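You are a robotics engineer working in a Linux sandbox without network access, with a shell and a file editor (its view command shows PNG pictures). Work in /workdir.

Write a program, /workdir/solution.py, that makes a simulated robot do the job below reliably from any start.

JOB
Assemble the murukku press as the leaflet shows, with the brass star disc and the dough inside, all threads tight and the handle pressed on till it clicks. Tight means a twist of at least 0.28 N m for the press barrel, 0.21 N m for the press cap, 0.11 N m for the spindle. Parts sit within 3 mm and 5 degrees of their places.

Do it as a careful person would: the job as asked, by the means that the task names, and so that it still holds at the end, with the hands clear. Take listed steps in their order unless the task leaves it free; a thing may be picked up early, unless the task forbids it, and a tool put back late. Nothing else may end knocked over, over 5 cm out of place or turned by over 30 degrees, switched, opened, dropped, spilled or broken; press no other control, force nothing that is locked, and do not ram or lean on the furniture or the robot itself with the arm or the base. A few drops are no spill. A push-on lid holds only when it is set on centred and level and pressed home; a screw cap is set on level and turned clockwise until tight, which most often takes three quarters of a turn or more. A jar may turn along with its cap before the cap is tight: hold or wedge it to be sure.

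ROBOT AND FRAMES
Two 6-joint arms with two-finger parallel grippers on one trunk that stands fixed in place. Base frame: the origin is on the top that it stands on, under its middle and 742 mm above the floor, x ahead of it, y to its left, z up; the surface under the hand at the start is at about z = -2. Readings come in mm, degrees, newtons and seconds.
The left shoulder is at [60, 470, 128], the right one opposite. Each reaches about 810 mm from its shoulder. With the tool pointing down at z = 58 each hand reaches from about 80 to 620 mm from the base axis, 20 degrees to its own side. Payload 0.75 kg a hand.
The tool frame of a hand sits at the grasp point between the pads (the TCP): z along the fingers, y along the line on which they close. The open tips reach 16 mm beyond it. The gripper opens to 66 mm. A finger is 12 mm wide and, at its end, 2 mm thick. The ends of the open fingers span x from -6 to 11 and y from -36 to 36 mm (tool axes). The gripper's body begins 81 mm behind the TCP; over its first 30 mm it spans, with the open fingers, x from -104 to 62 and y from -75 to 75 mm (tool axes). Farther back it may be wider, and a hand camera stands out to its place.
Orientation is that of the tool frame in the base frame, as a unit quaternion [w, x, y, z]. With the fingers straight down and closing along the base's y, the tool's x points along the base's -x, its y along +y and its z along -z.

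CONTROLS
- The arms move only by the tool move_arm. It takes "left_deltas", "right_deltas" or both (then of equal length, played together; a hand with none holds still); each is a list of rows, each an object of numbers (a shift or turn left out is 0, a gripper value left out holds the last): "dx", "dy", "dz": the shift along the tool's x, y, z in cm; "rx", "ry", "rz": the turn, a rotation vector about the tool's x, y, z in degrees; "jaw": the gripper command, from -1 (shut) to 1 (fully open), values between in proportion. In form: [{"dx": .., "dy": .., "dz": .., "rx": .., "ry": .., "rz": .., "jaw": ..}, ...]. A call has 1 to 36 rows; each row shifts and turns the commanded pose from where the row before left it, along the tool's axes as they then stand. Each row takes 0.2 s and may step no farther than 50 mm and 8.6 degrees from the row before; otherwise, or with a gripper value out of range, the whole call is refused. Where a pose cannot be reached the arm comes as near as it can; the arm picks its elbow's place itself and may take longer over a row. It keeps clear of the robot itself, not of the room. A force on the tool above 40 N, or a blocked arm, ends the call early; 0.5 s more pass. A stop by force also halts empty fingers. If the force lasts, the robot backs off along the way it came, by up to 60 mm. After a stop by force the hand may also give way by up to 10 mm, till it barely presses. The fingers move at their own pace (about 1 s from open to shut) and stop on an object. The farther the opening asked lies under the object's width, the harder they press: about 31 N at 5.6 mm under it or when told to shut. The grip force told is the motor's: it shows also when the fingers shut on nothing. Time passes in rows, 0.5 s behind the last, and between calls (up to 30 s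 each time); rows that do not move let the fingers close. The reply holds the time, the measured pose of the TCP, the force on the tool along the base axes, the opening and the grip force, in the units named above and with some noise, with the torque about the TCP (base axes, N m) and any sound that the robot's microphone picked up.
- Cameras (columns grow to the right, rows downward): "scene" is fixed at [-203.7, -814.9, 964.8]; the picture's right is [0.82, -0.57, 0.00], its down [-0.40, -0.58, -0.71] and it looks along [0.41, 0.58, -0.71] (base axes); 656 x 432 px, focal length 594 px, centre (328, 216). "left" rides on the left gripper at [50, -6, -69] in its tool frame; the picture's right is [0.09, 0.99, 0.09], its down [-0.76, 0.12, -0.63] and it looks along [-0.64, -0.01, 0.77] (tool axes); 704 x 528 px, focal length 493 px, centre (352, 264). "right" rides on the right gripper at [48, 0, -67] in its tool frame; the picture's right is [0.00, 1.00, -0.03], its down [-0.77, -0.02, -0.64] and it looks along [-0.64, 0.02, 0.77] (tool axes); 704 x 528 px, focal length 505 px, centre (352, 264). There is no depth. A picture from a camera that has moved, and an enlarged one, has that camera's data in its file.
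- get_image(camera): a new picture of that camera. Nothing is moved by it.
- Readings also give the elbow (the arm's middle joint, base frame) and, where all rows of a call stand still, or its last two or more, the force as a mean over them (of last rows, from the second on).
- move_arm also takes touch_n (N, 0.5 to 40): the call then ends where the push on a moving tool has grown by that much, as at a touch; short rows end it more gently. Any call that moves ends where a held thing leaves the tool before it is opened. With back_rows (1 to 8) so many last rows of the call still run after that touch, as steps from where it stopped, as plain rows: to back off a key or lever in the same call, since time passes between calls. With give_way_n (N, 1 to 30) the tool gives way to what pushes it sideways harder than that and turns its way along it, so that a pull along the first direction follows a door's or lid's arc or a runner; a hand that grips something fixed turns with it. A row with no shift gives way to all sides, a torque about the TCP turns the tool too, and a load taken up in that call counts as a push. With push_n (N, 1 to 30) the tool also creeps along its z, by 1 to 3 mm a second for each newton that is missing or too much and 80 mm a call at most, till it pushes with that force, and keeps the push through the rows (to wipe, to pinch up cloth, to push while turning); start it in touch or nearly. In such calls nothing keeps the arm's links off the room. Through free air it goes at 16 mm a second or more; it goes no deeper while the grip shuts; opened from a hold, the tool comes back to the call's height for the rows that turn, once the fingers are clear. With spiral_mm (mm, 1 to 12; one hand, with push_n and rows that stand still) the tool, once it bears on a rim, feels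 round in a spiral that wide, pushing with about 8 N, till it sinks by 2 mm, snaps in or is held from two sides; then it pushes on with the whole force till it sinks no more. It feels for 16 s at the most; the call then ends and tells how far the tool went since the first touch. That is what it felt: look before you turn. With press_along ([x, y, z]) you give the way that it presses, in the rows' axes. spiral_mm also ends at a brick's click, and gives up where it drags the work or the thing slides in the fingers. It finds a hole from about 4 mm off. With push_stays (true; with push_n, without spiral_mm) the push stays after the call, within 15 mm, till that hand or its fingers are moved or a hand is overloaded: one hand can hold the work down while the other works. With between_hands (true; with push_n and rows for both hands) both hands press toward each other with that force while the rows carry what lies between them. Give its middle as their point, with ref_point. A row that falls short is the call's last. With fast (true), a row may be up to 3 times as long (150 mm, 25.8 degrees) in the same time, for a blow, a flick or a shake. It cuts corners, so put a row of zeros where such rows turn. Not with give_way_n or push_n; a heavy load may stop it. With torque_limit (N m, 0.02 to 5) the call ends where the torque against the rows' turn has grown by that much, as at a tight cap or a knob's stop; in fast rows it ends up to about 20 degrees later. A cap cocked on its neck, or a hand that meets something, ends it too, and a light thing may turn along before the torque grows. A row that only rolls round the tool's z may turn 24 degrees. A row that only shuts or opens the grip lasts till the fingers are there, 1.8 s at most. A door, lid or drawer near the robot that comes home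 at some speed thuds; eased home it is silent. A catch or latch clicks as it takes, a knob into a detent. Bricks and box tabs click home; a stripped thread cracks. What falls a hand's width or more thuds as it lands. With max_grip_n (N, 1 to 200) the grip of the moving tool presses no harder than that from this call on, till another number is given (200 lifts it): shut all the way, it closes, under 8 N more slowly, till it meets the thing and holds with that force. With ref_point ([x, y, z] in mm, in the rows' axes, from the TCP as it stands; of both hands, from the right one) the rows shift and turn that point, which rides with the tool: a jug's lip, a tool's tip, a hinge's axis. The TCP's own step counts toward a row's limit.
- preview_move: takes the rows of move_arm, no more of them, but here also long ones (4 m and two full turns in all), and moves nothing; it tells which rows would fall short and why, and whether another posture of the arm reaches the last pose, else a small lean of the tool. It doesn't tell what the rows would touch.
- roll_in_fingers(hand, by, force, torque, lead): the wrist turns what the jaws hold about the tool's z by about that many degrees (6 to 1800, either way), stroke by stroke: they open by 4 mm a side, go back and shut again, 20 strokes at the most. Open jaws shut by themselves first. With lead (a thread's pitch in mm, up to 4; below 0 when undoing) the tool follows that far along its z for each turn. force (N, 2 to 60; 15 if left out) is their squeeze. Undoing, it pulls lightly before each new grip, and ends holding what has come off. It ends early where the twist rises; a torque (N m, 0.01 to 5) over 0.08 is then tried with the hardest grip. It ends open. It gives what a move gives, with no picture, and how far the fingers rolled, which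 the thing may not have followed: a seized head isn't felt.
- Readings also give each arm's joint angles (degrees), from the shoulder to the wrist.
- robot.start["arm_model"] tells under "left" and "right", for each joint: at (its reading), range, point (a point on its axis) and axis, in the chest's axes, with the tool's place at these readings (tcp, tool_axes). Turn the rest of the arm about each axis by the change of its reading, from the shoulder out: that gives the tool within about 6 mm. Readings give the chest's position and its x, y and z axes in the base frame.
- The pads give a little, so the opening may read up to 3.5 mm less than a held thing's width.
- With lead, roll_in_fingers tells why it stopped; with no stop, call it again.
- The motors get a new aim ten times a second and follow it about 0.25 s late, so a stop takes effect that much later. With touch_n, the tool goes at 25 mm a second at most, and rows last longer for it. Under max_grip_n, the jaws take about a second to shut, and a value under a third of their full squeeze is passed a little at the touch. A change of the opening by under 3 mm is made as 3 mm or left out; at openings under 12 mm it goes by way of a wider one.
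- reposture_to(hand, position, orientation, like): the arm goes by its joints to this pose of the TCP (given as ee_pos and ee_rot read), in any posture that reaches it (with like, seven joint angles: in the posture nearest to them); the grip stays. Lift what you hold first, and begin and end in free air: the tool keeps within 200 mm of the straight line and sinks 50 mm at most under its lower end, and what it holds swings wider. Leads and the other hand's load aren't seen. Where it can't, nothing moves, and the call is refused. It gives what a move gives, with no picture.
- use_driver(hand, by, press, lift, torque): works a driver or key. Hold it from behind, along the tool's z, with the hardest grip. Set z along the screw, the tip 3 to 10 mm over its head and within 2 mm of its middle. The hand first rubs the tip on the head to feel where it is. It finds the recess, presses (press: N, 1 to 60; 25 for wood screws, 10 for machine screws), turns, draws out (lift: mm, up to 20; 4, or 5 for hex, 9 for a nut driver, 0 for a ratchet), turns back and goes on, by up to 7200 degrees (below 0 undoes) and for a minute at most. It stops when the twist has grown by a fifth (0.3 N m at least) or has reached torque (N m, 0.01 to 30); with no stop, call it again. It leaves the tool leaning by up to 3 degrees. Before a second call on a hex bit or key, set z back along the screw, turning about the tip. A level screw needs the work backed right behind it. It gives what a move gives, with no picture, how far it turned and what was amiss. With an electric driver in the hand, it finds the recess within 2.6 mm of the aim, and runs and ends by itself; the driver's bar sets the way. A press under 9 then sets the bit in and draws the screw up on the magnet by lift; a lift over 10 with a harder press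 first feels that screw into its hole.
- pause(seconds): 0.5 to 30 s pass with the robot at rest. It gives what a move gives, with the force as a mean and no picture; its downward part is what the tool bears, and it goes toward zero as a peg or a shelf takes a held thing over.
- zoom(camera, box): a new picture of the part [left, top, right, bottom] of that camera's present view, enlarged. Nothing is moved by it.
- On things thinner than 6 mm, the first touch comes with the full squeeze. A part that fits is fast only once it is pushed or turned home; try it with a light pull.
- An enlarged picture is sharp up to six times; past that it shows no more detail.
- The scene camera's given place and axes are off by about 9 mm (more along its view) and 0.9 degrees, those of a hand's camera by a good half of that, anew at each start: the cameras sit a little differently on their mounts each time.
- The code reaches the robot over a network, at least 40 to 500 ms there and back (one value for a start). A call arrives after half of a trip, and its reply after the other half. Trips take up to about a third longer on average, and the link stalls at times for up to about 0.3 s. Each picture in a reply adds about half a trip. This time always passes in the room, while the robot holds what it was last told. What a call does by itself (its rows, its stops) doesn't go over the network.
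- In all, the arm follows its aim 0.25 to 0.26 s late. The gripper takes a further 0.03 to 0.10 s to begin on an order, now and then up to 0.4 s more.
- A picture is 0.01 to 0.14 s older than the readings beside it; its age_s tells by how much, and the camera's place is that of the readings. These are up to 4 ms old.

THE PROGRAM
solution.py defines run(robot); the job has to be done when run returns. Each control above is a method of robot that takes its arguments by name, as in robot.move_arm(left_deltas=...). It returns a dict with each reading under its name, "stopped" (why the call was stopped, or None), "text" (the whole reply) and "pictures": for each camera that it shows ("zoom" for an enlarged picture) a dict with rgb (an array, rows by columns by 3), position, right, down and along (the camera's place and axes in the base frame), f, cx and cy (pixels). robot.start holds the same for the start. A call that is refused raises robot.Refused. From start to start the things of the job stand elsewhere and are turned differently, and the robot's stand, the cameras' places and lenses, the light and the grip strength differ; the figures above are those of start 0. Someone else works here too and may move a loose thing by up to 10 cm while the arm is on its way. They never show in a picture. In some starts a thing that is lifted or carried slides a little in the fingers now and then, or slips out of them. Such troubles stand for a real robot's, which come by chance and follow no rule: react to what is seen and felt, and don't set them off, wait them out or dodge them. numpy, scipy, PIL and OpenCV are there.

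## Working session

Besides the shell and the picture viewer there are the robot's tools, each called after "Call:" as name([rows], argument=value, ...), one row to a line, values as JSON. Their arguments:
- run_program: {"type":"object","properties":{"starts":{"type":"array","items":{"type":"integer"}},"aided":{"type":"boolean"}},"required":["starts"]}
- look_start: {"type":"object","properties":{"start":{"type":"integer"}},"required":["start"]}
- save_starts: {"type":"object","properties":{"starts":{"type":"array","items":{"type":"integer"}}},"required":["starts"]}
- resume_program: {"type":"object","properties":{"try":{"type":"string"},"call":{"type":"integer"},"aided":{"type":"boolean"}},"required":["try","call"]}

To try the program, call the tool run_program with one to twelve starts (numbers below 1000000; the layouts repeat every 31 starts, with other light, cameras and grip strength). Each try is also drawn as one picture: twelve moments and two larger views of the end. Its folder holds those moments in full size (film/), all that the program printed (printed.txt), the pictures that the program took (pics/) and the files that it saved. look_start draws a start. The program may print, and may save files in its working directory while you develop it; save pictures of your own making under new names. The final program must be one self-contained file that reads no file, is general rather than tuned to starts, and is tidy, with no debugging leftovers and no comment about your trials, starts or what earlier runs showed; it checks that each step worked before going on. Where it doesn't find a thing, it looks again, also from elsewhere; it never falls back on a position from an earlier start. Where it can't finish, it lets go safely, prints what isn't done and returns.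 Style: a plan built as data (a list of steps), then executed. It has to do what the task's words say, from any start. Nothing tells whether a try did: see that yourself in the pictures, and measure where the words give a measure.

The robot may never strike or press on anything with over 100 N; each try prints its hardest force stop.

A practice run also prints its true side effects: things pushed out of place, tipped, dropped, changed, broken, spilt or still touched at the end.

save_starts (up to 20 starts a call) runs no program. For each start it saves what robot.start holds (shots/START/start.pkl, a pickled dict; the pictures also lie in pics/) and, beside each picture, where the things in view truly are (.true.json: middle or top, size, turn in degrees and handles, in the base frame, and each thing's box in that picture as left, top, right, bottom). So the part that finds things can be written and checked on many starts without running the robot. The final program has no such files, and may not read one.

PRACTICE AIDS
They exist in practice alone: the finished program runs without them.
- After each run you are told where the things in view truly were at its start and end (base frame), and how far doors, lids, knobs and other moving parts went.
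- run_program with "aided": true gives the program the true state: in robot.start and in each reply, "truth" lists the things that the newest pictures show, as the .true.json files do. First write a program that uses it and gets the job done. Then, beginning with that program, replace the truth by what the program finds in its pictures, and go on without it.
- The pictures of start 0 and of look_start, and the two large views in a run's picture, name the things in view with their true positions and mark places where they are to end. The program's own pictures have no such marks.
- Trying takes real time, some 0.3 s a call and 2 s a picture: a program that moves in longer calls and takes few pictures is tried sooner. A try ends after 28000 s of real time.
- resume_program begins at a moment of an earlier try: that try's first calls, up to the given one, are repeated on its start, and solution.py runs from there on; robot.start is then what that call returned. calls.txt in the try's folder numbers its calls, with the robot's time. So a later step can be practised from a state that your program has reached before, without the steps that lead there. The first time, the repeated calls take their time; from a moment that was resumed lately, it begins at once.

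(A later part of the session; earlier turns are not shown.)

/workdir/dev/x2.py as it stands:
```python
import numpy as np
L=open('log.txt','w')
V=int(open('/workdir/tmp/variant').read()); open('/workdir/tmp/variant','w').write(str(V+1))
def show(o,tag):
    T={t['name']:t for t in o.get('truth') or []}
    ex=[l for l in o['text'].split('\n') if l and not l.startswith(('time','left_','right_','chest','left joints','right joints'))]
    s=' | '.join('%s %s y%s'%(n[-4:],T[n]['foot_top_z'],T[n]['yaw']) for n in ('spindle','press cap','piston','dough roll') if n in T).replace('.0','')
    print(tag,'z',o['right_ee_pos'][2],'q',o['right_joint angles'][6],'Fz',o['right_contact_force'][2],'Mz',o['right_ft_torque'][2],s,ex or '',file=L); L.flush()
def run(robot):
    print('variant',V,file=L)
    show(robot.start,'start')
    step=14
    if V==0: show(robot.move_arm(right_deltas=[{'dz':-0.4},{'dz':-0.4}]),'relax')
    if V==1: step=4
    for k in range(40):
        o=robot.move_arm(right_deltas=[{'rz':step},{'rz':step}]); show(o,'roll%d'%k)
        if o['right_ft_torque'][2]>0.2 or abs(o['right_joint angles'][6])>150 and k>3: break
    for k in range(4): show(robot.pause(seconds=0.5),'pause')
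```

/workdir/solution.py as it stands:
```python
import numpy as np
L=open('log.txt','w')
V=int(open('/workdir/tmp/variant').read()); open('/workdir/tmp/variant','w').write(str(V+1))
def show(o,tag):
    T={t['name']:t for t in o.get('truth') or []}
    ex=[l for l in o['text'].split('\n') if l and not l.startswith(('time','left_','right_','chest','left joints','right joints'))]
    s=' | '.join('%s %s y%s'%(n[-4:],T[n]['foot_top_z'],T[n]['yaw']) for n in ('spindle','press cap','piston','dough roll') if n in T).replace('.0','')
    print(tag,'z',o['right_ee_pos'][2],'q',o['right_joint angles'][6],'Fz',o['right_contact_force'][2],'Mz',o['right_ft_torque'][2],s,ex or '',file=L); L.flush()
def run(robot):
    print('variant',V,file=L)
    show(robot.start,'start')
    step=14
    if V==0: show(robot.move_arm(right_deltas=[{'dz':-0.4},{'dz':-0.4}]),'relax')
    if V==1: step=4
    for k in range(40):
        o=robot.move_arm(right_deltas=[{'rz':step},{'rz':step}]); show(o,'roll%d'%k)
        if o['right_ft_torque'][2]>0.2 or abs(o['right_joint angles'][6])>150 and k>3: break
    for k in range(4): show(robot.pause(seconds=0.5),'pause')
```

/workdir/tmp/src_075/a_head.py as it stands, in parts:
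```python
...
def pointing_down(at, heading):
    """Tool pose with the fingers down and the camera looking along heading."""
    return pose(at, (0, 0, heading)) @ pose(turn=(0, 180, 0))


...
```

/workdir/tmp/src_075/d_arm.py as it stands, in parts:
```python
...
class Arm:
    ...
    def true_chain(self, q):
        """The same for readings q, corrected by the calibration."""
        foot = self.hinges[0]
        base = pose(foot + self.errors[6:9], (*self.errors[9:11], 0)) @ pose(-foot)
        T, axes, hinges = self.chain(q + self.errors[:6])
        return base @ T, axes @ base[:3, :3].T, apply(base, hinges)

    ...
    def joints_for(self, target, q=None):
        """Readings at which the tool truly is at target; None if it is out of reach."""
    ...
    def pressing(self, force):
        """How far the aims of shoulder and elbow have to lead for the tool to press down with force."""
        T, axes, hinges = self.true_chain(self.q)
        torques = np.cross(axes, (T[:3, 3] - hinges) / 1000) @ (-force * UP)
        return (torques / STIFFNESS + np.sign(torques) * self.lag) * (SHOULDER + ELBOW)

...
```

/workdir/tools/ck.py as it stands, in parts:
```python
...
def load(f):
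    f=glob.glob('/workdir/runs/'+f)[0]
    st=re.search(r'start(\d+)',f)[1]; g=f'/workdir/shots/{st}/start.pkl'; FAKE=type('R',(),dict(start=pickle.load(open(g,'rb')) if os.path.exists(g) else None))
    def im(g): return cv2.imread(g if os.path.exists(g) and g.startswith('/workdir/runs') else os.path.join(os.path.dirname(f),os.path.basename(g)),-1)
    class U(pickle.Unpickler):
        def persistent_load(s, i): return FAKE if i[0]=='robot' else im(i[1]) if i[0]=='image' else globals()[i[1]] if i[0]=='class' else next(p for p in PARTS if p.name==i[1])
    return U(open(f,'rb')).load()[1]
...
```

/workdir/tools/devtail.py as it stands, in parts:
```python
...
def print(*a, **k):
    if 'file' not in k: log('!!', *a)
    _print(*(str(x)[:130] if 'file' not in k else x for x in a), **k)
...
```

```bash
cd /workdir && cat runs/082_start108/log.txt
```

```text
variant 1
start z 216.5 q -151.5 Fz 17.7 Mz -0.02 ndle [134, 227] y44 |  cap [130, 156] y-79 
roll0 z 216.4 q -144.0 Fz 8.7 Mz 0.03 ndle [134, 227] y37 |  cap [130, 156] y-79 
roll1 z 216.3 q -136.0 Fz 15.8 Mz 0.08 ndle [134, 227] y29 |  cap [130, 156] y-79 
roll2 z 216.2 q -127.8 Fz 7.4 Mz 0.03 ndle [134, 227] y21 |  cap [130, 156] y-79 
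roll3 z 215.7 q -119.9 Fz 11.5 Mz 0.06 ndle [134, 226] y13 |  cap [130, 156] y-79 
roll4 z 215.5 q -112.1 Fz 10.0 Mz 0.04 ndle [134, 226] y5 |  cap [130, 156] y-79 
roll5 z 215.4 q -104.1 Fz 14.3 Mz 0.04 ndle [134, 226] y-3 |  cap [130, 156] y-79 
roll6 z 215.3 q -96.0 Fz 14.8 Mz -0.01 ndle [134, 226] y-11 |  cap [130, 156] y-79 
roll7 z 215.4 q -87.8 Fz 7.2 Mz 0.07 ndle [134, 226] y-19 |  cap [130, 156] y-79 
roll8 z 215.3 q -80.1 Fz 15.0 Mz 0.06 ndle [133, 226] y-27 |  cap [130, 156] y-79 
roll9 z 215.2 q -71.8 Fz 8.2 Mz 0.03 ndle [133, 226] y-35 |  cap [130, 156] y-79 
roll10 z 215.0 q -64.1 Fz 4.7 Mz 0.08 ndle [133, 226] y-43 |  cap [130, 156] y-79 
roll11 z 214.9 q -56.2 Fz 21.6 Mz 0.05 ndle [133, 226] y-51 |  cap [130, 156] y-79 
roll12 z 214.5 q -48.0 Fz 12.2 Mz 0.04 ndle [133, 226] y-59 |  cap [130, 156] y-79 
roll13 z 214.4 q -40.1 Fz 11.4 Mz 0.06 ndle [133, 225] y-67 |  cap [130, 156] y-79 
roll14 z 214.3 q -31.9 Fz 7.8 Mz 0.05 ndle [133, 225] y-75 |  cap [130, 156] y-79 
roll15 z 214.2 q -23.9 Fz 10.6 Mz 0.09 ndle [133, 225] y-83 |  cap [130, 156] y-79 
roll16 z 214.1 q -16.0 Fz 11.7 Mz 0.04 ndle [133, 225] y-91 |  cap [130, 156] y-79 
roll17 z 213.8 q -7.8 Fz 14.8 Mz 0.06 ndle [132, 225] y-99 |  cap [130, 156] y-79 
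roll18 z 213.7 q 0.1 Fz 15.0 Mz 0.07 ndle [132, 225] y-107 |  cap [130, 156] y-79 
roll19 z 213.6 q 7.9 Fz 15.5 Mz 0.09 ndle [132, 225] y-115 |  cap [130, 156] y-79 
roll20 z 213.5 q 16.1 Fz 9.3 Mz 0.05 ndle [132, 225] y-123 |  cap [130, 156] y-79 
roll21 z 213.4 q 23.8 Fz 13.3 Mz 0.07 ndle [132, 225] y-131 |  cap [130, 156] y-79 
roll22 z 213.4 q 31.9 Fz 11.0 Mz 0.03 ndle [132, 225] y-139 |  cap [130, 156] y-79 
roll23 z 212.8 q 40.1 Fz 11.9 Mz 0.02 ndle [132, 224] y-146 |  cap [130, 156] y-79 
roll24 z 212.3 q 47.9 Fz 5.9 Mz 0.03 ndle [132, 224] y-154 |  cap [130, 156] y-79 
roll25 z 211.8 q 56.1 Fz 10.3 Mz 0.05 ndle [132, 224] y-161 |  cap [130, 156] y-79 
roll26 z 211.4 q 63.8 Fz 3.8 Mz 0.04 ndle [132, 224] y-169 |  cap [130, 156] y-79 
roll27 z 211.0 q 72.1 Fz 17.5 Mz 0.06 ndle [131, 224] y-177 |  cap [130, 156] y-79 
roll28 z 210.7 q 80.1 Fz 6.2 Mz 0.1 ndle [131, 224] y176 |  cap [130, 156] y-79 
roll29 z 210.5 q 87.9 Fz 14.9 Mz 0.1 ndle [131, 224] y168 |  cap [131, 156] y-79 
roll30 z 210.2 q 96.0 Fz 4.2 Mz 0.03 ndle [131, 224] y160 |  cap [130, 156] y-79 
roll31 z 210.1 q 104.1 Fz 12.4 Mz 0.08 ndle [131, 224] y153 |  cap [131, 156] y-79 
roll32 z 209.3 q 111.6 Fz 4.6 Mz 0.23 ndle [132, 225] y150 |  cap [132, 157] y-81 
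pause z 207.8 q 112.2 Fz 9.9 Mz 0.07 ndle [133, 225] y150 |  cap [132, 157] y-81 
pause z 206.7 q 112.3 Fz 0.8 Mz 0.04 ndle [133, 225] y150 |  cap [132, 157] y-81 
pause z 206.2 q 112.3 Fz 5.3 Mz 0.04 ndle [133, 226] y150 |  cap [132, 158] y-81 
pause z 203.4 q 112.3 Fz 4.1 Mz -0.02 ndle [134, 226] y150 |  cap [132, 159] y-82 
```

```bash
cd /workdir && python - <<'EOF'
s=open('dev/x2.py').read()
s=s.replace("    if V==1: step=4\n","    if V==1: step=4\n    dz={2:-0.6,3:-0.2,4:0.2,5:-0.4,6:0}.get(V)\n    if dz: show(robot.move_arm(right_deltas=[{'dz':dz},{'dz':dz}]),'shift')\n")
open('dev/x2.py','w').write(s)
EOF
echo 2 > tmp/variant; cp dev/x2.py solution.py; sed -n '617,622p' runs/077_start108/calls.txt; head -3 runs/077_start108/calls.txt
```

```text
617 1018.0 s move_arm
618 1019.5 s move_arm
619 1020.5 s move_arm
620 1021.5 s move_arm
621 1022.5 s move_arm
622 1023.5 s move_arm
1 3.5 s move_arm
2 6.5 s move_arm
3 6.6 s get_image
```

Call:
resume_program(try="068_start108", call=611, aided=true)

```text
start 108: the program ran to its end; ended at 1029 s after 7 calls; force stops 0; side effects: press spindle is still touched; picture: runs/083_start108/film.png
truly, at the start (base frame, mm): press tripod middle [353.0, -91.0, 28.0], turned 41.0 degrees; star disc middle [271.0, 166.0, 5.0], turned -69.0 degrees; dough roll middle [356.0, 295.0, 23.0], turned 139.0 degrees; press barrel middle [381.0, 208.0, 36.0], turned -159.0 degrees; press cap middle [382.0, -337.0, 8.0], turned 164.0 degrees; spindle middle [370.0, -404.0, 42.0], turned -76.0 degrees; wooden handle middle [294.0, -395.0, 4.0], turned -84.0 degrees; disc tray middle [326.0, 227.0, -3.0], turned -79.0 degrees; murukku press leaflet middle [587.0, -66.0, 124.0], turned -89.0 degrees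; noodle disc middle [251.0, 267.0, 5.0], turned -79.0 degrees; spindle tray middle [326.0, -363.0, 8.0], turned -102.0 degrees
truly, at the end (base frame, mm): press tripod middle [179.0, -66.0, 28.0], turned -25.0 degrees; press barrel middle [172.0, -81.0, 97.0], turned 44.0 degrees; press cap middle [172.0, -81.0, 143.0], turned -81.0 degrees; spindle middle [172.0, -81.0, 180.0], turned -2.0 degrees; wooden handle middle [294.0, -395.0, 4.0], turned -84.0 degrees; noodle disc middle [252.0, 269.0, 5.0], turned -80.0 degrees; disc tray middle [327.0, 228.0, -3.0], turned -80.0 degrees; spindle tray middle [326.0, -363.0, 8.0], turned -102.0 degrees; murukku press leaflet middle [587.0, -66.0, 124.0], turned -89.0 degrees
```

Call:
resume_program(try="068_start108", call=611, aided=true)

```text
start 108: the program ran to its end; ended at 1030 s after 8 calls; force stops 0; side effects: press spindle is still touched; picture: runs/084_start108/film.png
truly, at the start (base frame, mm): press tripod middle [353.0, -91.0, 28.0], turned 41.0 degrees; star disc middle [271.0, 166.0, 5.0], turned -69.0 degrees; dough roll middle [356.0, 295.0, 23.0], turned 139.0 degrees; press barrel middle [381.0, 208.0, 36.0], turned -159.0 degrees; press cap middle [382.0, -337.0, 8.0], turned 164.0 degrees; spindle middle [370.0, -404.0, 42.0], turned -76.0 degrees; wooden handle middle [294.0, -395.0, 4.0], turned -84.0 degrees; disc tray middle [326.0, 227.0, -3.0], turned -79.0 degrees; murukku press leaflet middle [587.0, -66.0, 124.0], turned -89.0 degrees; noodle disc middle [251.0, 267.0, 5.0], turned -79.0 degrees; spindle tray middle [326.0, -363.0, 8.0], turned -102.0 degrees
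truly, at the end (base frame, mm): press tripod middle [178.0, -63.0, 28.0], turned -23.0 degrees; press barrel middle [171.0, -79.0, 97.0], turned 47.0 degrees; press cap middle [171.0, -79.0, 143.0], turned -79.0 degrees; spindle middle [171.0, -79.0, 180.0], turned -29.0 degrees; wooden handle middle [294.0, -395.0, 4.0], turned -84.0 degrees; noodle disc middle [252.0, 269.0, 5.0], turned -80.0 degrees; disc tray middle [327.0, 228.0, -3.0], turned -80.0 degrees; spindle tray middle [326.0, -363.0, 8.0], turned -102.0 degrees; murukku press leaflet middle [587.0, -66.0, 124.0], turned -89.0 degrees
```

```bash
cd /workdir && cat runs/083_start108/log.txt runs/084_start108/log.txt
```

```text
variant 2
start z 216.5 q -151.5 Fz 17.7 Mz -0.02 ndle [134, 227] y44 |  cap [130, 156] y-79 
shift z 216.7 q -151.5 Fz -1.7 Mz -0.03 ndle [135, 227] y44 |  cap [130, 157] y-79 
roll0 z 216.5 q -124.2 Fz -1.6 Mz 0.09 ndle [134, 227] y17 |  cap [130, 157] y-79 
roll1 z 216.0 q -97.0 Fz 0.5 Mz 0.26 ndle [134, 227] y-1 |  cap [131, 156] y-81 
pause z 216.0 q -96.5 Fz 0.2 Mz 0.21 ndle [134, 227] y-1 |  cap [131, 156] y-81 
pause z 216.0 q -96.5 Fz -0.3 Mz 0.22 ndle [134, 227] y-2 |  cap [131, 156] y-81 
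pause z 216.0 q -96.4 Fz -1.1 Mz 0.21 ndle [134, 227] y-2 |  cap [131, 156] y-81 
pause z 216.0 q -96.4 Fz -0.3 Mz 0.18 ndle [134, 227] y-2 |  cap [131, 156] y-81 
variant 3
start z 216.5 q -151.5 Fz 17.7 Mz -0.02 ndle [134, 227] y44 |  cap [130, 156] y-79 
shift z 216.5 q -151.5 Fz 5.7 Mz -0.06 ndle [134, 227] y44 |  cap [130, 156] y-79 
roll0 z 216.2 q -124.3 Fz 8.3 Mz 0.04 ndle [134, 227] y17 |  cap [130, 156] y-79 
roll1 z 215.6 q -96.1 Fz 7.6 Mz 0.05 ndle [134, 226] y-11 |  cap [130, 156] y-79 
roll2 z 214.9 q -69.0 Fz 8.4 Mz 0.28 ndle [133, 226] y-29 |  cap [130, 156] y-79 
pause z 214.9 q -68.6 Fz 9.2 Mz 0.29 ndle [133, 226] y-29 |  cap [130, 156] y-79 
pause z 214.9 q -68.5 Fz 8.1 Mz 0.25 ndle [133, 226] y-29 |  cap [130, 156] y-79 
pause z 214.9 q -68.4 Fz 10.4 Mz 0.22 ndle [133, 226] y-29 |  cap [130, 156] y-79 
pause z 214.9 q -68.3 Fz 9.0 Mz 0.2 ndle [133, 226] y-29 |  cap [130, 156] y-79 
```

```bash
cd /workdir && cat > dev/x2.py <<'EOF'
import numpy as np
L=open('/workdir/tmp/x2.log','a')
Q=open('/workdir/tmp/variant').read().split('\n'); open('/workdir/tmp/variant','w').write('\n'.join(Q[1:]))
dz,first,step=map(float,Q[0].split())
def show(o,tag):
    T={t['name']:t for t in o.get('truth') or []}
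    print('%s[z%.1f F%.0f M%.2f y%d c%d]'%(tag,o['right_ee_pos'][2]%100,o['right_contact_force'][2],o['right_ft_torque'][2],(T['spindle']['yaw']-T['press cap']['yaw']-79+180)%360-180,sum(T['press cap']['foot_top_z'])%10),end=' ',file=L); L.flush()
def run(robot):
    print('\nvariant',Q[0],file=L)
    if dz: show(robot.move_arm(right_deltas=[{'dz':dz/2},{'dz':dz/2}]),'S')
    for k in range(40):
        s=step if k else first
        o=robot.move_arm(right_deltas=[{'rz':s/2},{'rz':s/2}] if s<40 else [{'rz':14}]*int(s/14)); show(o,'')
        if o['right_ft_torque'][2]>0.19 or abs(o['right_joint angles'][6])>150 and k>3: break
    for k in range(2): show(robot.pause(seconds=0.8),'P')
EOF
printf -- "-1.6 28 28\n-1.2 14 28\n-1.0 21 28\n-0.8 14 28\n-0.4 14 28\n" > tmp/variant; cp dev/x2.py solution.py; rm -f tmp/x2.log
```

```text
(no output)
```

Call:
resume_program(try="068_start108", call=611, aided=true)

```text
start 108: the program ran to its end; ended at 1027 s after 5 calls; force stops 0; side effects: press spindle is still touched; picture: runs/085_start108/film.png
truly, at the start (base frame, mm): press tripod middle [353.0, -91.0, 28.0], turned 41.0 degrees; star disc middle [271.0, 166.0, 5.0], turned -69.0 degrees; dough roll middle [356.0, 295.0, 23.0], turned 139.0 degrees; press barrel middle [381.0, 208.0, 36.0], turned -159.0 degrees; press cap middle [382.0, -337.0, 8.0], turned 164.0 degrees; spindle middle [370.0, -404.0, 42.0], turned -76.0 degrees; wooden handle middle [294.0, -395.0, 4.0], turned -84.0 degrees; disc tray middle [326.0, 227.0, -3.0], turned -79.0 degrees; murukku press leaflet middle [587.0, -66.0, 124.0], turned -89.0 degrees; noodle disc middle [251.0, 267.0, 5.0], turned -79.0 degrees; spindle tray middle [326.0, -363.0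, 8.0], turned -102.0 degrees
truly, at the end (base frame, mm): press tripod middle [177.0, -66.0, 28.0], turned -29.0 degrees; press barrel middle [169.0, -81.0, 97.0], turned 40.0 degrees; press cap middle [169.0, -81.0, 143.0], turned -85.0 degrees; spindle middle [169.0, -81.0, 180.0], turned -4.0 degrees; wooden handle middle [294.0, -395.0, 4.0], turned -84.0 degrees; noodle disc middle [252.0, 269.0, 5.0], turned -80.0 degrees; disc tray middle [327.0, 228.0, -3.0], turned -80.0 degrees; spindle tray middle [326.0, -363.0, 8.0], turned -102.0 degrees; murukku press leaflet middle [587.0, -66.0, 124.0], turned -89.0 degrees
```

Call:
resume_program(try="068_start108", call=611, aided=true)

```text
start 108: the program ran to its end; ended at 1032 s after 10 calls; force stops 0; side effects: press spindle is still touched; picture: runs/086_start108/film.png
truly, at the start (base frame, mm): press tripod middle [353.0, -91.0, 28.0], turned 41.0 degrees; star disc middle [271.0, 166.0, 5.0], turned -69.0 degrees; dough roll middle [356.0, 295.0, 23.0], turned 139.0 degrees; press barrel middle [381.0, 208.0, 36.0], turned -159.0 degrees; press cap middle [382.0, -337.0, 8.0], turned 164.0 degrees; spindle middle [370.0, -404.0, 42.0], turned -76.0 degrees; wooden handle middle [294.0, -395.0, 4.0], turned -84.0 degrees; disc tray middle [326.0, 227.0, -3.0], turned -79.0 degrees; murukku press leaflet middle [587.0, -66.0, 124.0], turned -89.0 degrees; noodle disc middle [251.0, 267.0, 5.0], turned -79.0 degrees; spindle tray middle [326.0, -363.0, 8.0], turned -102.0 degrees
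truly, at the end (base frame, mm): press tripod middle [179.0, -66.0, 28.0], turned -31.0 degrees; press barrel middle [170.0, -81.0, 97.0], turned 37.0 degrees; press cap middle [170.0, -81.0, 144.0], turned -89.0 degrees; spindle middle [170.0, -81.0, 180.0], turned -40.0 degrees; wooden handle middle [294.0, -395.0, 4.0], turned -84.0 degrees; noodle disc middle [252.0, 269.0, 5.0], turned -80.0 degrees; disc tray middle [327.0, 228.0, -3.0], turned -80.0 degrees; spindle tray middle [326.0, -363.0, 8.0], turned -102.0 degrees; murukku press leaflet middle [587.0, -66.0, 124.0], turned -89.0 degrees
```

Call:
resume_program(try="068_start108", call=611, aided=true)

```text
start 108: the program ran to its end; ended at 1029 s after 7 calls; force stops 0; side effects: press spindle is still touched; picture: runs/087_start108/film.png
truly, at the start (base frame, mm): press tripod middle [353.0, -91.0, 28.0], turned 41.0 degrees; star disc middle [271.0, 166.0, 5.0], turned -69.0 degrees; dough roll middle [356.0, 295.0, 23.0], turned 139.0 degrees; press barrel middle [381.0, 208.0, 36.0], turned -159.0 degrees; press cap middle [382.0, -337.0, 8.0], turned 164.0 degrees; spindle middle [370.0, -404.0, 42.0], turned -76.0 degrees; wooden handle middle [294.0, -395.0, 4.0], turned -84.0 degrees; disc tray middle [326.0, 227.0, -3.0], turned -79.0 degrees; murukku press leaflet middle [587.0, -66.0, 124.0], turned -89.0 degrees; noodle disc middle [251.0, 267.0, 5.0], turned -79.0 degrees; spindle tray middle [326.0, -363.0, 8.0], turned -102.0 degrees
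truly, at the end (base frame, mm): press tripod middle [177.0, -65.0, 28.0], turned -25.0 degrees; press barrel middle [170.0, -80.0, 97.0], turned 45.0 degrees; press cap middle [170.0, -80.0, 143.0], turned -81.0 degrees; spindle middle [170.0, -80.0, 180.0], turned -49.0 degrees; wooden handle middle [294.0, -395.0, 4.0], turned -84.0 degrees; noodle disc middle [252.0, 269.0, 5.0], turned -80.0 degrees; disc tray middle [327.0, 228.0, -3.0], turned -80.0 degrees; spindle tray middle [326.0, -363.0, 8.0], turned -102.0 degrees; murukku press leaflet middle [587.0, -66.0, 124.0], turned -89.0 degrees
```

Call:
resume_program(try="068_start108", call=611, aided=true)

```text
start 108: the program ran to its end; ended at 1031 s after 9 calls; force stops 0; side effects: press spindle is still touched; picture: runs/088_start108/film.png
truly, at the start (base frame, mm): press tripod middle [353.0, -91.0, 28.0], turned 41.0 degrees; star disc middle [271.0, 166.0, 5.0], turned -69.0 degrees; dough roll middle [356.0, 295.0, 23.0], turned 139.0 degrees; press barrel middle [381.0, 208.0, 36.0], turned -159.0 degrees; press cap middle [382.0, -337.0, 8.0], turned 164.0 degrees; spindle middle [370.0, -404.0, 42.0], turned -76.0 degrees; wooden handle middle [294.0, -395.0, 4.0], turned -84.0 degrees; disc tray middle [326.0, 227.0, -3.0], turned -79.0 degrees; murukku press leaflet middle [587.0, -66.0, 124.0], turned -89.0 degrees; noodle disc middle [251.0, 267.0, 5.0], turned -79.0 degrees; spindle tray middle [326.0, -363.0, 8.0], turned -102.0 degrees
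truly, at the end (base frame, mm): press tripod middle [177.0, -65.0, 28.0], turned -24.0 degrees; press barrel middle [170.0, -80.0, 97.0], turned 44.0 degrees; press cap middle [170.0, -80.0, 143.0], turned -82.0 degrees; spindle middle [170.0, -80.0, 179.0], turned -62.0 degrees; wooden handle middle [294.0, -395.0, 4.0], turned -84.0 degrees; noodle disc middle [252.0, 269.0, 5.0], turned -80.0 degrees; disc tray middle [327.0, 228.0, -3.0], turned -80.0 degrees; spindle tray middle [326.0, -363.0, 8.0], turned -102.0 degrees; murukku press leaflet middle [587.0, -66.0, 124.0], turned -89.0 degrees
```

Call:
resume_program(try="068_start108", call=611, aided=true)

```text
start 108: the program ran to its end; ended at 1036 s after 13 calls; force stops 0; side effects: press spindle is still touched; picture: runs/089_start108/film.png
truly, at the start (base frame, mm): press tripod middle [353.0, -91.0, 28.0], turned 41.0 degrees; star disc middle [271.0, 166.0, 5.0], turned -69.0 degrees; dough roll middle [356.0, 295.0, 23.0], turned 139.0 degrees; press barrel middle [381.0, 208.0, 36.0], turned -159.0 degrees; press cap middle [382.0, -337.0, 8.0], turned 164.0 degrees; spindle middle [370.0, -404.0, 42.0], turned -76.0 degrees; wooden handle middle [294.0, -395.0, 4.0], turned -84.0 degrees; disc tray middle [326.0, 227.0, -3.0], turned -79.0 degrees; murukku press leaflet middle [587.0, -66.0, 124.0], turned -89.0 degrees; noodle disc middle [251.0, 267.0, 5.0], turned -79.0 degrees; spindle tray middle [326.0, -363.0, 8.0], turned -102.0 degrees
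truly, at the end (base frame, mm): press tripod middle [177.0, -68.0, 28.0], turned -27.0 degrees; press barrel middle [170.0, -83.0, 97.0], turned 42.0 degrees; press cap middle [170.0, -83.0, 145.0], turned -83.0 degrees; spindle middle [170.0, -83.0, 179.0], turned 165.0 degrees; wooden handle middle [294.0, -395.0, 4.0], turned -84.0 degrees; noodle disc middle [252.0, 269.0, 5.0], turned -80.0 degrees; disc tray middle [327.0, 228.0, -3.0], turned -80.0 degrees; spindle tray middle [326.0, -363.0, 8.0], turned -102.0 degrees; murukku press leaflet middle [587.0, -66.0, 124.0], turned -89.0 degrees
```

```bash
cd /workdir && cat tmp/x2.log
```

```text
variant -1.6 28 28
S[z16.7 F-6 M-0.04 y45 c7] [z16.4 F-5 M0.02 y19 c6] [z16.1 F-3 M0.20 y2 c7] P[z16.1 F-2 M0.22 y2 c7] P[z16.1 F-1 M0.22 y2 c7] 
variant -1.2 14 28
S[z16.7 F-2 M-0.03 y44 c7] [z16.6 F-4 M0.04 y31 c7] [z16.0 F-1 M0.19 y6 c7] [z15.7 F2 M0.11 y-7 c6] [z15.4 F0 M0.16 y-30 c7] [z15.1 F0 M0.15 y-30 c7] [z14.4 F1 M0.11 y-30 c7] [z14.3 F-0 M0.25 y-30 c7] P[z14.2 F0 M0.09 y-30 c7] P[z14.4 F1 M0.10 y-30 c7] 
variant -1.0 21 28
S[z16.6 F-0 M-0.04 y44 c6] [z16.3 F-1 M0.04 y24 c7] [z15.9 F0 M0.09 y-4 c7] [z15.3 F7 M0.05 y-31 c6] [z15.0 F3 M0.32 y-47 c6] P[z14.6 F3 M0.04 y-46 c7] P[z14.8 F5 M0.03 y-47 c7] 
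variant -0.8 14 28
S[z16.6 F-0 M-0.04 y44 c6] [z16.3 F-1 M0.04 y31 c6] [z15.9 F0 M0.02 y3 c6] [z15.5 F1 M0.08 y-25 c6] [z15.0 F1 M0.04 y-53 c6] [z14.4 F6 M0.08 y-59 c6] [z14.0 F3 M0.28 y-59 c7] P[z13.5 F10 M0.06 y-59 c7] P[z12.8 F0 M-0.01 y-59 c6] 
variant -0.4 14 28
S[z16.5 F6 M-0.06 y44 c6] [z16.3 F7 M0.06 y31 c6] [z15.9 F9 M0.04 y3 c6] [z15.5 F13 M0.05 y-25 c6] [z15.1 F7 M0.01 y-53 c6] [z14.5 F6 M0.04 y-81 c6] [z14.1 F4 M0.00 y-109 c6] [z13.7 F3 M0.06 y-137 c6] [z13.2 F6 M0.08 y-165 c6] [z12.1 F0 M0.09 y169 c6] [z10.8 F3 M0.27 y169 c9] P[z9.5 F1 M-0.01 y169 c9] P[z8.5 F1 M0.01 y169 c9] 
```

```bash
cd /workdir && cat tools/ck.py; cat tools/stiff.py | head -40; sed -n 1,140p src/g_rig.py
```

```text
exec(open('/workdir/tools/lib.py').read())
def load(f):
    f=glob.glob('/workdir/runs/'+f)[0]
    st=re.search(r'start(\d+)',f)[1]; g=f'/workdir/shots/{st}/start.pkl'; FAKE=type('R',(),dict(start=pickle.load(open(g,'rb')) if os.path.exists(g) else None))
    def im(g): return cv2.imread(g if os.path.exists(g) and g.startswith('/workdir/runs') else os.path.join(os.path.dirname(f),os.path.basename(g)),-1)
    class U(pickle.Unpickler):
        def persistent_load(s, i): return FAKE if i[0]=='robot' else im(i[1]) if i[0]=='image' else globals()[i[1]] if i[0]=='class' else next(p for p in PARTS if p.name==i[1])
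    return U(open(f,'rb')).load()[1]
from pic import pic
def replay(rig,run,n=None,f=None):
    f=f or pic(run,n); arm=rig.left if 'left' in f else rig.right
    def P(f): return Picture(dict(json.load(open(f[:-4]+'.json')),rgb=cv2.imread(f)[...,::-1]))
    p=P(f); told=p.camera@inverse(inverse(arm.home_pose)@P(f'/workdir/runs/{run}/pics/000_{arm.side}.png').camera)
    e=arm.errors; arm.errors=e*0; q=arm.joints_for(told); arm.errors=e
    if n:
        for l in open(f'/workdir/runs/{run}/log.txt'):
            m=re.match(r"   #(\d+) .*'%s_deltas.* o([\d.]+) g"%arm.side,l)
            if m and int(m[1])<n: arm.opening=float(m[2])
    arm.q=q; return arm.adopt(p,q)
def crop(im,c,h):
    c=np.clip(np.asarray(c).astype(int),h,np.array(im.shape[1::-1])-h); return im[c[1]-h:c[1]+h,c[0]-h:c[0]+h]
exec(open('/workdir/tools/lib.py').read())
from plot import scatter
class FR:
    def __init__(s,st): s.start=st
rig=Rig(FR(pickle.load(open('/workdir/shots/2/start.pkl','rb'))));A=dict(left=rig.left,right=rig.right)
def loadm(runs):
    M=[json.loads(l) for r in runs for f in glob.glob(f'/workdir/runs/{r}*/moves.jsonl') for l in open(f)]
    for m in M:
        a=A[m['side']];T,ax,hi=a.chain(np.array(m['q']))
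        m['tau']=(np.cross(ax,(T[:3,3]-hi)/1000)@m['F'])+ax@m['M'];m['e']=np.array(m['q'])-m['aims'][-1];m['reach']=flat_distance(T[:3,3],a.shoulder)
    return M
if __name__=='__main__':
    M=loadm(sys.argv[1:])
    montage([scatter([(np.array([m['e'][j] for m in M if m['side']==h]),np.array([m['tau'][j] for m in M if m['side']==h])) for h in A],title=f'joint {j}: tau vs q-aim') for j in range(6)],'tmp/m.png',3)


# ------------------------------------------------ looking, carrying, grasping

# Views for the left hand, mirrored for the right: TCP, heading, lean ahead, lean aside.
SURVEY = [((270, 270, 230), 0, -15, 0), ((350, 330, 240), 0, -15, 0), ((300, 380, 200), 0, -15, 0),
          ((340, 340, 200), -45, 0, 0), ((320, 390, 200), -90, 0, 0), ((340, 380, 200), -135, -15, 0),
          ((300, 300, 200), -135, -15, 0), ((255, 250, 200), -130, -15, 0), ((340, 240, 190), -130, 0, -15),
          ((300, 130, 170), -95, 8, 15), ((230, 90, 200), -40, -10, -15), ((290, 240, 170), -10, 12, 20),
          ((250, 200, 200), 100, -15, 0), ((310, 170, 200), 80, 0, 0)]
PARKED = ((280, 330, 210), -40)
CLEARANCE, BERTH = 15.0, 24.0       # kept above and beside the things on the way
TRAY_HEIGHT = 25.0
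FARTHEST_VIEW = 380.0               # the leaflet stands behind the trays
NEAR = 270.0                        # parts as near as this to the camera are measured in passing
LANDMARKS = (CAP, BARREL, TRIPOD)   # the parts by which the press is best recognised
ASLANT = 50.0                       # the lean of a grip that can stand a lying part up
LEG_GRIP = Grip(42.0, 9.5, 22, [leg + 180 for leg in LEGS], behind=57.0, lean=35)
HOLDER = [radius * toward(a) + 33 * UP for radius in (8, 18) for a in range(0, 360, 30)]


def easiest(poses, cost):
    best = min(poses, key=cost)
    if cost(best) == np.inf:
        raise Failure(f"{np.round(best[:3, 3])} is out of reach")
    return best


class Rig:
    """The two arms and what they know."""

    def __init__(self, robot):
        self.left, self.right = self.arms = [Arm(robot, "left"), Arm(robot, "right")]
        self.world = World(self.arms)
        self.room = None
        self.site = np.zeros(3)
        self.working = self.right
        self.failed_grasps = []

    def mirrored(self, arm, at, heading, ahead=0, aside=0):
        side = 1 if arm is self.left else -1
        return pointing_down(np.multiply(at, (1, side, 1)), side * heading) @ pose(turn=(side * aside, -ahead, 0))

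    def employ(self, arm):
        """Let this arm work next, with the other one out of its way."""
        if self.working not in (None, arm):
            self.travel(self.working, self.mirrored(self.working, *PARKED))
        self.working = arm
        return arm

    def travel(self, arm, target):
        """Go to target, or as near above it as is clear, rising and leaning no more than the way requires."""
        headroom = self.world.headroom(BERTH, floor=self.world.table + TRAY_HEIGHT)
        cloud, droop = arm.cloud, arm.load.grip.aside / 2 if arm.load else 0

        def lowest_clear(T):
            return T[2, 3] + CLEARANCE + droop - headroom(apply(T, cloud))

        poses = [arm.tool] + arm.line_to(arm.eased(target), 25)
        heights = np.array([lowest_clear(arm.eased(at_height(T, lowest_clear(T)))) for T in poses])
        for end in (0, -1):
            heights[end] = max(heights[end], poses[end][2, 3])
        heights = np.minimum(np.maximum.accumulate(heights), np.maximum.accumulate(heights[::-1])[::-1])
        path = poses[:1]
        for T, height in zip(poses[1:] + poses[-1:], np.r_[np.maximum(heights[:-1], heights[1:]), heights[-1]]):
            climb = np.linspace(path[-1][2, 3], height, int(np.ceil(abs(height - path[-1][2, 3]) / 12 - 0.2)) + 1)
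            path += [at_height(path[-1], z) for z in climb[1:]] + [at_height(T, height)]
        arm.follow([arm.eased(T) for T in path[1:]])

    def vantage(self, arm, part, T):
        """A pose near T and no lower, from which the camera sees the part past fingers and load."""
        placed, scale = self.world.current[part].pose, self.world.scale
        frame = arm.adopt(copy(arm.first_picture), arm.q)
        hidden = self.world.hider(frame, part)
        if arm.load:
            frame.block(apply(arm.tool, arm.load.cloud))

        def merit(view):
            frame.camera = view @ arm.camera_mount
            points = part.outline(apply(inverse(placed), frame.eye) / scale, True)[0] * scale
            in_view = frame.shows(frame.project(apply(placed, points * (1.1, 1.1, 1))))
            exposed = ~hidden(apply(placed, points))
            detour = np.linalg.norm(view[:3, 3] - T[:3, 3]) + 0.3 * flat_distance(view[:3, 3], arm.tool[:3, 3])
            return np.mean(in_view & exposed) / max(0.6, exposed.mean()) - detour / 600

        best = -np.inf, T
        for turn in (0, -65, 65):
            turned = nudged(T, (0, 0, 0, 0, 0, turn))
            ahead, aside = toward(heading_of(turned)), toward(heading_of(turned) + 90)
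            for x, y, z in product(range(-20, 121, 20), range(-150, 151, 25), (0, 35, 70)):
                view = arm.eased(pose(y * aside - x * ahead + z * UP) @ turned)
                if (score := merit(view)) > best[0] and self.may_go(arm, view):
                    best = score, view
            if best[0] > 0.5 or not arm.load:
                break
        return best[1]

    @staticmethod
    def may_go(arm, T):
        return flat_distance(T[:3, 3], (0, 0)) > MAST_BERTH - 10 and arm.reaches(T)

    def find(self, arm, part, T):
        """Look at the part from near T, and round about if it is not there; returns where it is."""
        world = self.world
        self.travel(arm, self.vantage(arm, part, T))
        if part in world.observe(arm.look(), [part], NEAR):
            return world.current[part].at
        return self.search(arm, part, world.current[part].at)

    def search(self, arm, part, centre):
        """Look round a point for the part, or for the press that it belongs to; returns where it is."""
        world = self.world
        press = world.mounted if part in world.mounted else {}
        landmark = next((other for other in LANDMARKS if other in press and other is not part), None)
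        tops = [world.top_of(other)[2] + FINGERTIP[2] + CLEARANCE + 10 for other in press]
        out, height = arm.outward(centre), max(arm.tool[2, 3], world.table + 170, *tops)
        self.travel(arm, at_height(arm.tool, height))
        places = [centre] + [centre + 110 * toward(out + a) for a in (90, -90, 180, 0)]
        for place, turn in product(places, (0, 70, -70)):
            view = arm.eased(at_height(pointing_down(place - 110 * toward(out + turn), out + turn), height))
            if self.may_go(arm, view) and view[0, 3] < FARTHEST_VIEW and tilt_of(view) > 155:
                self.travel(arm, view)
                seen = world.observe(arm.look(), [part, landmark], NEAR)
                if part in seen:
                    return world.current[part].at
                if landmark in seen and flat_distance(world.current[landmark].at, centre) > 12:
                    return world.current[landmark].at
        raise Missing(f"the {part.name} is not to be seen")

    def awkwardness(self, arm, part):
        """A cost of tool poses at the part; it is low for untried ones with level jaws, room and little effort."""
        world, cloud = self.world, arm.cloud
        headrooms = {berth: world.headroom(berth, but=part) for berth in np.arange(CELL, BERTH + 1, CELL)}
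        clearance = world.headroom(CELL, but=part, floor=world.table)

        def cost(T):
            hand = apply(T, cloud)
            overlap = 0 if part in world.mounted else max(0, -clearance(hand), 2 * (8 - mast_gap(hand)))
            cramp = CELL * sum(room(hand) < berth for berth, room in headrooms.items())
            tried = sum((T[:3, 0] @ failed[:3, 0]) ** 8 for failed in self.failed_grasps)
```

```bash
cd /workdir && sed -n 140,339p src/g_rig.py; cat > tmp/a.py <<'EOF'
exec(open('/workdir/tools/ck.py').read())
rig=load('068_start108/ck_*_s9*'); arm=rig.right
T=pointing_down(np.array([168,-81,216.]),0); arm.q=arm.joints_for(T)
print('lag',arm.lag,'sag',arm.sag)
for f in (0.01,2.5,5,7.5):
    d=arm.pressing(f); print(f,d,(arm.true_chain(arm.q+d)[0]-arm.tool)[:3,3])
EOF
python tmp/a.py
```

```text
            tried = sum((T[:3, 0] @ failed[:3, 0]) ** 8 for failed in self.failed_grasps)
            return arm.effort(T) + cramp + 5 * overlap + 150 * abs(T[2, 1]) - 8 * T[2, 0] + 30 * tried
        return cost

    def grasp_pose(self, arm, part, grip):
        """A toppled part is taken aslant from its top's side, so that it can be stood up, or failing that anyhow."""
        seen, cost = self.world.current[part], self.awkwardness(arm, part)
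        grips = map(grip.aslant, (ASLANT, -ASLANT, -65, 90, -90, 125, -125)) if seen.toppled else [grip]
        poses = [T for option in grips for T in option.tool_poses(seen.pose, self.world.scale)]
        return easiest(poses, lambda T: cost(T) + 90 * (T[:3, 2] @ seen.pose[:3, 2] > -0.1))

    def hover(self, arm, part, T):
        """Go above T, and make sure that the part is still there."""
        self.travel(arm, T)
        if self.world.misses(arm.look(), part):
            if part in self.world.mounted:
                self.world.expect_press(self.world.current[part].at)
            raise Failure(f"the {part.name} has been moved")

    def reach_round(self, arm, part, grasp, within):
        """Bring the open fingers down round a part."""
        self.hover(arm, part, grasp)
        arm.settle(at_height(grasp, arm.tool[2, 3]), within=(1.5, 3.0, 1.2))
        arm.move(raised(grasp, 2), 6)
        if arm.tool[2, 3] < grasp[2, 3] + 12:
            arm.settle(grasp, within=within)
        if arm.tool[2, 3] > grasp[2, 3] + 4:
            raise Failure(f"the fingers do not get round the {part.name}")

    def close_on(self, arm, part, grip):
        if grip.force < 10:
            arm.set_opening(self.world.scale * grip.width - 2.5, grip.force)
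        arm.set_opening(0, grip.force)
        if not grip.fits(arm.opening, self.world.scale):
            raise Failure(f"the fingers have missed the {part.name}")

    def arm_for(self, part, grip):
        """The nearest arm that can take the part to the press; the left one gets there only leaning."""
        arms = self.arms if grip.lean else [self.right]
        return min(arms, key=lambda arm: flat_distance(arm.shoulder, self.world.current[part].at))

    def locate(self, part, grip):
        """Look at the part from above until it is where it was last seen; returns the arm that can take it."""
        world = self.world
        if part in world.mounted:
            world.current[part].slack = ASKEW
        for _ in range(4):
            believed, top = world.current[part], world.top_of(part)
            arm, at = self.employ(self.arm_for(part, grip)), believed.at
            arm.set_opening(grip.opening(world.scale))
            standing = believed.sightings and not believed.toppled
            T = self.grasp_pose(arm, part, grip) if standing else pointing_down(top, arm.outward(top))
            if flat_distance(self.find(arm, part, at_height(T, top[2] + FINGERTIP[2] + CLEARANCE + 10)), at) < 6:
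                break
        return arm

    def hemmed_in(self, arm, part, grip):
        """Whether there is no room for the hand round a loose part."""
        hand = apply(self.grasp_pose(arm, part, grip), arm.cloud)
        return part not in self.world.mounted and self.world.headroom(CELL, but=part)(hand) < -20

    def take(self, arm, part, grip):
        """Grasp a part that has been located, and lift it."""
        world, placement = self.world, self.world.current[part]
        grasp = self.grasp_pose(arm, part, grip)
        self.failed_grasps.append(grasp)
        self.reach_round(arm, part, grasp, (0.7, min(1.2, part.height / 3), 0.6))
        if grip.sink:
            arm.dip(FINGERTIP, arm.tool[2, 3] - grasp[2, 3] + grip.sink, 0)
        self.close_on(arm, part, grip)
        self.failed_grasps.clear()
        world.forget(part)
        arm.load = Load(part, grip, world.scale, inverse(arm.tool) @ placement.pose)
        arm.move(raised(arm.tool, 25), 12)

    def pick(self, part, grip):
        """Take the part, if need be after making room and standing it up; returns the arm that holds it."""
        for _ in range(5):
            arm = self.locate(part, grip)
            if self.hemmed_in(arm, part, grip):
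                self.slide_press(refuge(self.world, self.room, part))
            elif self.world.current[part].toppled:
                self.take(arm, part, grip.aslant(ASLANT))
                self.put_aside(arm)
            else:
                self.take(arm, part, grip)
                return arm
        raise Failure(f"the {part.name} does not come to stand free")

    def turn_over(self, part, grip):
        """Lay the part down, and take its foot for its top from then on."""
        arm = self.pick(part, replace(grip.aslant(45), level=0.42 * part.height))
        arm.load.pose = arm.load.pose @ pose(arm.load.scale * part.height * UP, (180, 0, 0))
        self.put_aside(arm)

    def release(self, arm, grip):
        """Open the fingers; if they jam in a bore, open them higher up."""
        opening = grip.opening(self.world.scale)
        if arm.load:
            placed = arm.tool @ arm.load.pose
            self.world.expect(arm.load.part, placed, placed[2, 3] - self.world.table, LOOSE)
            arm.load = None
        for _ in range(4):
            arm.set_opening(opening)
            if arm.opening > opening - 3:
                break
            arm.set_opening(arm.opening - 3, grip.force)
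            arm.lift(4)
        arm.relax()

    def clears_table(self, arm, T):
        return tilt_of(T) > MOST_LEVEL and apply(T, hand_cloud(arm.opening))[:, 2].min() > self.world.table - 5

    def put_down(self, arm, placed):
        """Set the load down at this pose; one that could topple is measured and levelled first."""
        load = arm.load
        self.travel(arm, placed @ inverse(load.pose))
        if load.part.lying:
            arm.look()
        T = placed @ inverse(load.pose)
        if not self.clears_table(arm, T):
            raise Failure(f"the {load.part.name} has swung in the fingers")
        arm.move(raised(T, 7 if load.part.lying else 3), 6)
        if load.part.lying:
            arm.settle(T, load.foot, (3.0, 2.0, 1.0), above=5.0)
        arm.dip(load.foot, arm.tool[2, 3] - T[2, 3], 0)
        self.release(arm, load.grip)

    def put_aside(self, arm):
        """Put the load on a bare part of the table: upright if the grip allows, else lying handy for a better one."""
        load, place, part = arm.load, spare_place(self.world, self.room, self.site, arm), arm.load.part
        held, regrip = spun(-bearing(load.pose[2, :3])) @ inverse(load.pose), np.eye(4)
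        if part.lying and not self.clears_table(arm, pose(place) @ held):
            regrip = inverse(held) @ load.grip.aslant(ASLANT).tool_poses(np.eye(4), load.scale)[0]
            held = pose(load.scale * np.array([-part.height / 2, 0, part.lying[0]]), (0, part.lying[1], 0)) @ held
        poses, cost = [pose(place, (0, 0, a)) @ held for a in range(0, 360, 15)], self.awkwardness(arm, part)
        self.put_down(arm, easiest(poses, lambda T: cost(T) + min(200, cost(T @ regrip))) @ load.pose)

    def recover(self):
        """After a failure: stop pressing, and note a load that has slipped out."""
        arm, world = self.working, self.world
        arm.relax()
        load = arm.load
        if load and not load.grip.fits(arm.opening, world.scale):
            arm.load = None
            world.expect_dropped(load.part, apply(arm.tool, load.foot))

    def inspect(self, part, height, axis, turns=(0,)):
        """Look at a part that should now top the press at this height; returns how much higher it is."""
        world = self.world
        world.mounted[part] = height
        world.expect_press(axis)
        for turn in turns:
            self.look_at_press(self.right, part, turn)
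        return world.current[part].at[2] - world.table - world.scale * height

    def look_at_press(self, arm, part, turn=0):
        """Look at a part of the press, and follow the press if someone has moved it."""
        world = self.world
        self.employ(arm)
        for _ in range(3):
            top = max((world.top_of(other) for other in world.mounted), key=lambda point: point[2]) + CLEARANCE * UP
            believed, heading = world.current[part].at, arm.outward(top) + turn
            T = arm.load.tool_for(top, heading) if arm.load else pointing_down(top + (FINGERTIP[2] + 10) * UP, heading)
            found = self.find(arm, part, T)
            if flat_distance(found, believed) < 12:
                return
            world.expect_press(found)
        raise Failure("the press does not stay in its place")

    def press_stands_at(self, place):
        return flat_distance(self.world.current[TRIPOD].at, place) < 20

    def slide_press(self, place):
        """Unless the press stands at this place, slide it there by a leg."""
        world = self.world
        for _ in range(4):
            if self.press_stands_at(place):
                return
            if self.working.load:
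                self.put_aside(self.working)
            arm = self.employ(self.right)
            arm.set_opening(FULL_OPENING)
            stand = world.current[TRIPOD].at
            out = arm.outward(stand)
            found = self.find(arm, TRIPOD, pointing_down(stand - 110 * toward(out) + 130 * UP, out))
            if flat_distance(found, stand) < 12:
                grasps = LEG_GRIP.tool_poses(world.current[TRIPOD].pose, world.scale)
                grasp = min(grasps, key=lambda T: abs(wrapped(heading_of(T) - 100)))
                arm.set_opening(LEG_GRIP.opening(world.scale))
                self.reach_round(arm, TRIPOD, grasp, (1.5, 1.5, 1.5))
                self.close_on(arm, TRIPOD, LEG_GRIP)
                start = arm.tool
                with suppress(Stopped):
                    arm.move(pose((place - found) * (1, 1, 0)) @ start, 5, touching=True)
                found = found + (arm.tool - start)[:3, 3]
                self.release(arm, LEG_GRIP)
            world.expect_press(found)
            self.look_at_press(arm, list(world.mounted)[-1])
        raise Failure("the press does not slide to where it should")
lag [0.07 0.9  0.33 0.09 0.18 0.17] sag [ 0.09  0.31  0.16 -0.26 -0.15  0.07]
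0.01 [-0.    0.9   0.33 -0.   -0.   -0.  ] [ 0.02  0.16 -8.03]
2.5 [-0.    1.12  0.51 -0.   -0.   -0.  ] [ -0.08  -0.2  -10.54]
5 [-0.    1.34  0.7  -0.   -0.   -0.  ] [ -0.19  -0.57 -13.04]
7.5 [-0.    1.56  0.89 -0.   -0.   -0.  ] [ -0.31  -0.96 -15.54]
```

```bash
cd /workdir && python - <<'EOF'
s=open('dev/x2.py').read()
s=s.replace(">0.19",">0.13").replace("    for k in range(2): show(robot.pause(seconds=0.8),'P')\n","""    show(robot.move_arm(right_deltas=[{'dz':-dz/2},{'dz':-dz/2}]),'PRESS')
    for k in range(4): show(robot.move_arm(right_deltas=[{'rz':7},{'rz':7}]),'')
    for k in range(2): show(robot.pause(seconds=0.8),'P')
""")
open('dev/x4.py','w').write(s)
EOF
printf -- "-1.6 28 28\n-1.2 14 28\n-1.0 21 28\n" > tmp/variant; cp dev/x4.py solution.py; rm -f tmp/x2.log
```

```text
(no output)
```

Call:
resume_program(try="068_start108", call=611, aided=true)

```text
start 108: the program ran to its end; ended at 1032 s after 10 calls; force stops 0; side effects: press spindle is still touched; picture: runs/090_start108/film.png
truly, at the start (base frame, mm): press tripod middle [353.0, -91.0, 28.0], turned 41.0 degrees; star disc middle [271.0, 166.0, 5.0], turned -69.0 degrees; dough roll middle [356.0, 295.0, 23.0], turned 139.0 degrees; press barrel middle [381.0, 208.0, 36.0], turned -159.0 degrees; press cap middle [382.0, -337.0, 8.0], turned 164.0 degrees; spindle middle [370.0, -404.0, 42.0], turned -76.0 degrees; wooden handle middle [294.0, -395.0, 4.0], turned -84.0 degrees; disc tray middle [326.0, 227.0, -3.0], turned -79.0 degrees; murukku press leaflet middle [587.0, -66.0, 124.0], turned -89.0 degrees; noodle disc middle [251.0, 267.0, 5.0], turned -79.0 degrees; spindle tray middle [326.0, -363.0, 8.0], turned -102.0 degrees
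truly, at the end (base frame, mm): press tripod middle [177.0, -66.0, 28.0], turned -29.0 degrees; press barrel middle [169.0, -81.0, 97.0], turned 40.0 degrees; press cap middle [169.0, -81.0, 143.0], turned -86.0 degrees; spindle middle [169.0, -81.0, 180.0], turned -35.0 degrees; wooden handle middle [294.0, -395.0, 4.0], turned -84.0 degrees; noodle disc middle [252.0, 269.0, 5.0], turned -80.0 degrees; disc tray middle [327.0, 228.0, -3.0], turned -80.0 degrees; spindle tray middle [326.0, -363.0, 8.0], turned -102.0 degrees; murukku press leaflet middle [587.0, -66.0, 124.0], turned -89.0 degrees
```

Call:
resume_program(try="068_start108", call=611, aided=true)

```text
start 108: the program ran to its end; ended at 1033 s after 10 calls; force stops 0; side effects: press spindle is still touched; picture: runs/091_start108/film.png
truly, at the start (base frame, mm): press tripod middle [353.0, -91.0, 28.0], turned 41.0 degrees; star disc middle [271.0, 166.0, 5.0], turned -69.0 degrees; dough roll middle [356.0, 295.0, 23.0], turned 139.0 degrees; press barrel middle [381.0, 208.0, 36.0], turned -159.0 degrees; press cap middle [382.0, -337.0, 8.0], turned 164.0 degrees; spindle middle [370.0, -404.0, 42.0], turned -76.0 degrees; wooden handle middle [294.0, -395.0, 4.0], turned -84.0 degrees; disc tray middle [326.0, 227.0, -3.0], turned -79.0 degrees; murukku press leaflet middle [587.0, -66.0, 124.0], turned -89.0 degrees; noodle disc middle [251.0, 267.0, 5.0], turned -79.0 degrees; spindle tray middle [326.0, -363.0, 8.0], turned -102.0 degrees
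truly, at the end (base frame, mm): press tripod middle [179.0, -65.0, 28.0], turned -24.0 degrees; press barrel middle [172.0, -81.0, 97.0], turned 45.0 degrees; press cap middle [172.0, -81.0, 143.0], turned -81.0 degrees; spindle middle [172.0, -81.0, 180.0], turned -32.0 degrees; wooden handle middle [294.0, -395.0, 4.0], turned -84.0 degrees; noodle disc middle [252.0, 269.0, 5.0], turned -80.0 degrees; disc tray middle [327.0, 228.0, -3.0], turned -80.0 degrees; spindle tray middle [326.0, -363.0, 8.0], turned -102.0 degrees; murukku press leaflet middle [587.0, -66.0, 124.0], turned -89.0 degrees
```

Call:
resume_program(try="068_start108", call=611, aided=true)

```text
start 108: the program ran to its end; ended at 1033 s after 11 calls; force stops 0; side effects: press spindle is still touched; picture: runs/092_start108/film.png
truly, at the start (base frame, mm): press tripod middle [353.0, -91.0, 28.0], turned 41.0 degrees; star disc middle [271.0, 166.0, 5.0], turned -69.0 degrees; dough roll middle [356.0, 295.0, 23.0], turned 139.0 degrees; press barrel middle [381.0, 208.0, 36.0], turned -159.0 degrees; press cap middle [382.0, -337.0, 8.0], turned 164.0 degrees; spindle middle [370.0, -404.0, 42.0], turned -76.0 degrees; wooden handle middle [294.0, -395.0, 4.0], turned -84.0 degrees; disc tray middle [326.0, 227.0, -3.0], turned -79.0 degrees; murukku press leaflet middle [587.0, -66.0, 124.0], turned -89.0 degrees; noodle disc middle [251.0, 267.0, 5.0], turned -79.0 degrees; spindle tray middle [326.0, -363.0, 8.0], turned -102.0 degrees
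truly, at the end (base frame, mm): press tripod middle [178.0, -63.0, 28.0], turned -23.0 degrees; press barrel middle [171.0, -79.0, 97.0], turned 46.0 degrees; press cap middle [171.0, -79.0, 143.0], turned -82.0 degrees; spindle middle [171.0, -79.0, 180.0], turned -34.0 degrees; wooden handle middle [294.0, -395.0, 4.0], turned -84.0 degrees; noodle disc middle [252.0, 269.0, 5.0], turned -80.0 degrees; disc tray middle [327.0, 228.0, -3.0], turned -80.0 degrees; spindle tray middle [326.0, -363.0, 8.0], turned -102.0 degrees; murukku press leaflet middle [587.0, -66.0, 124.0], turned -89.0 degrees
```

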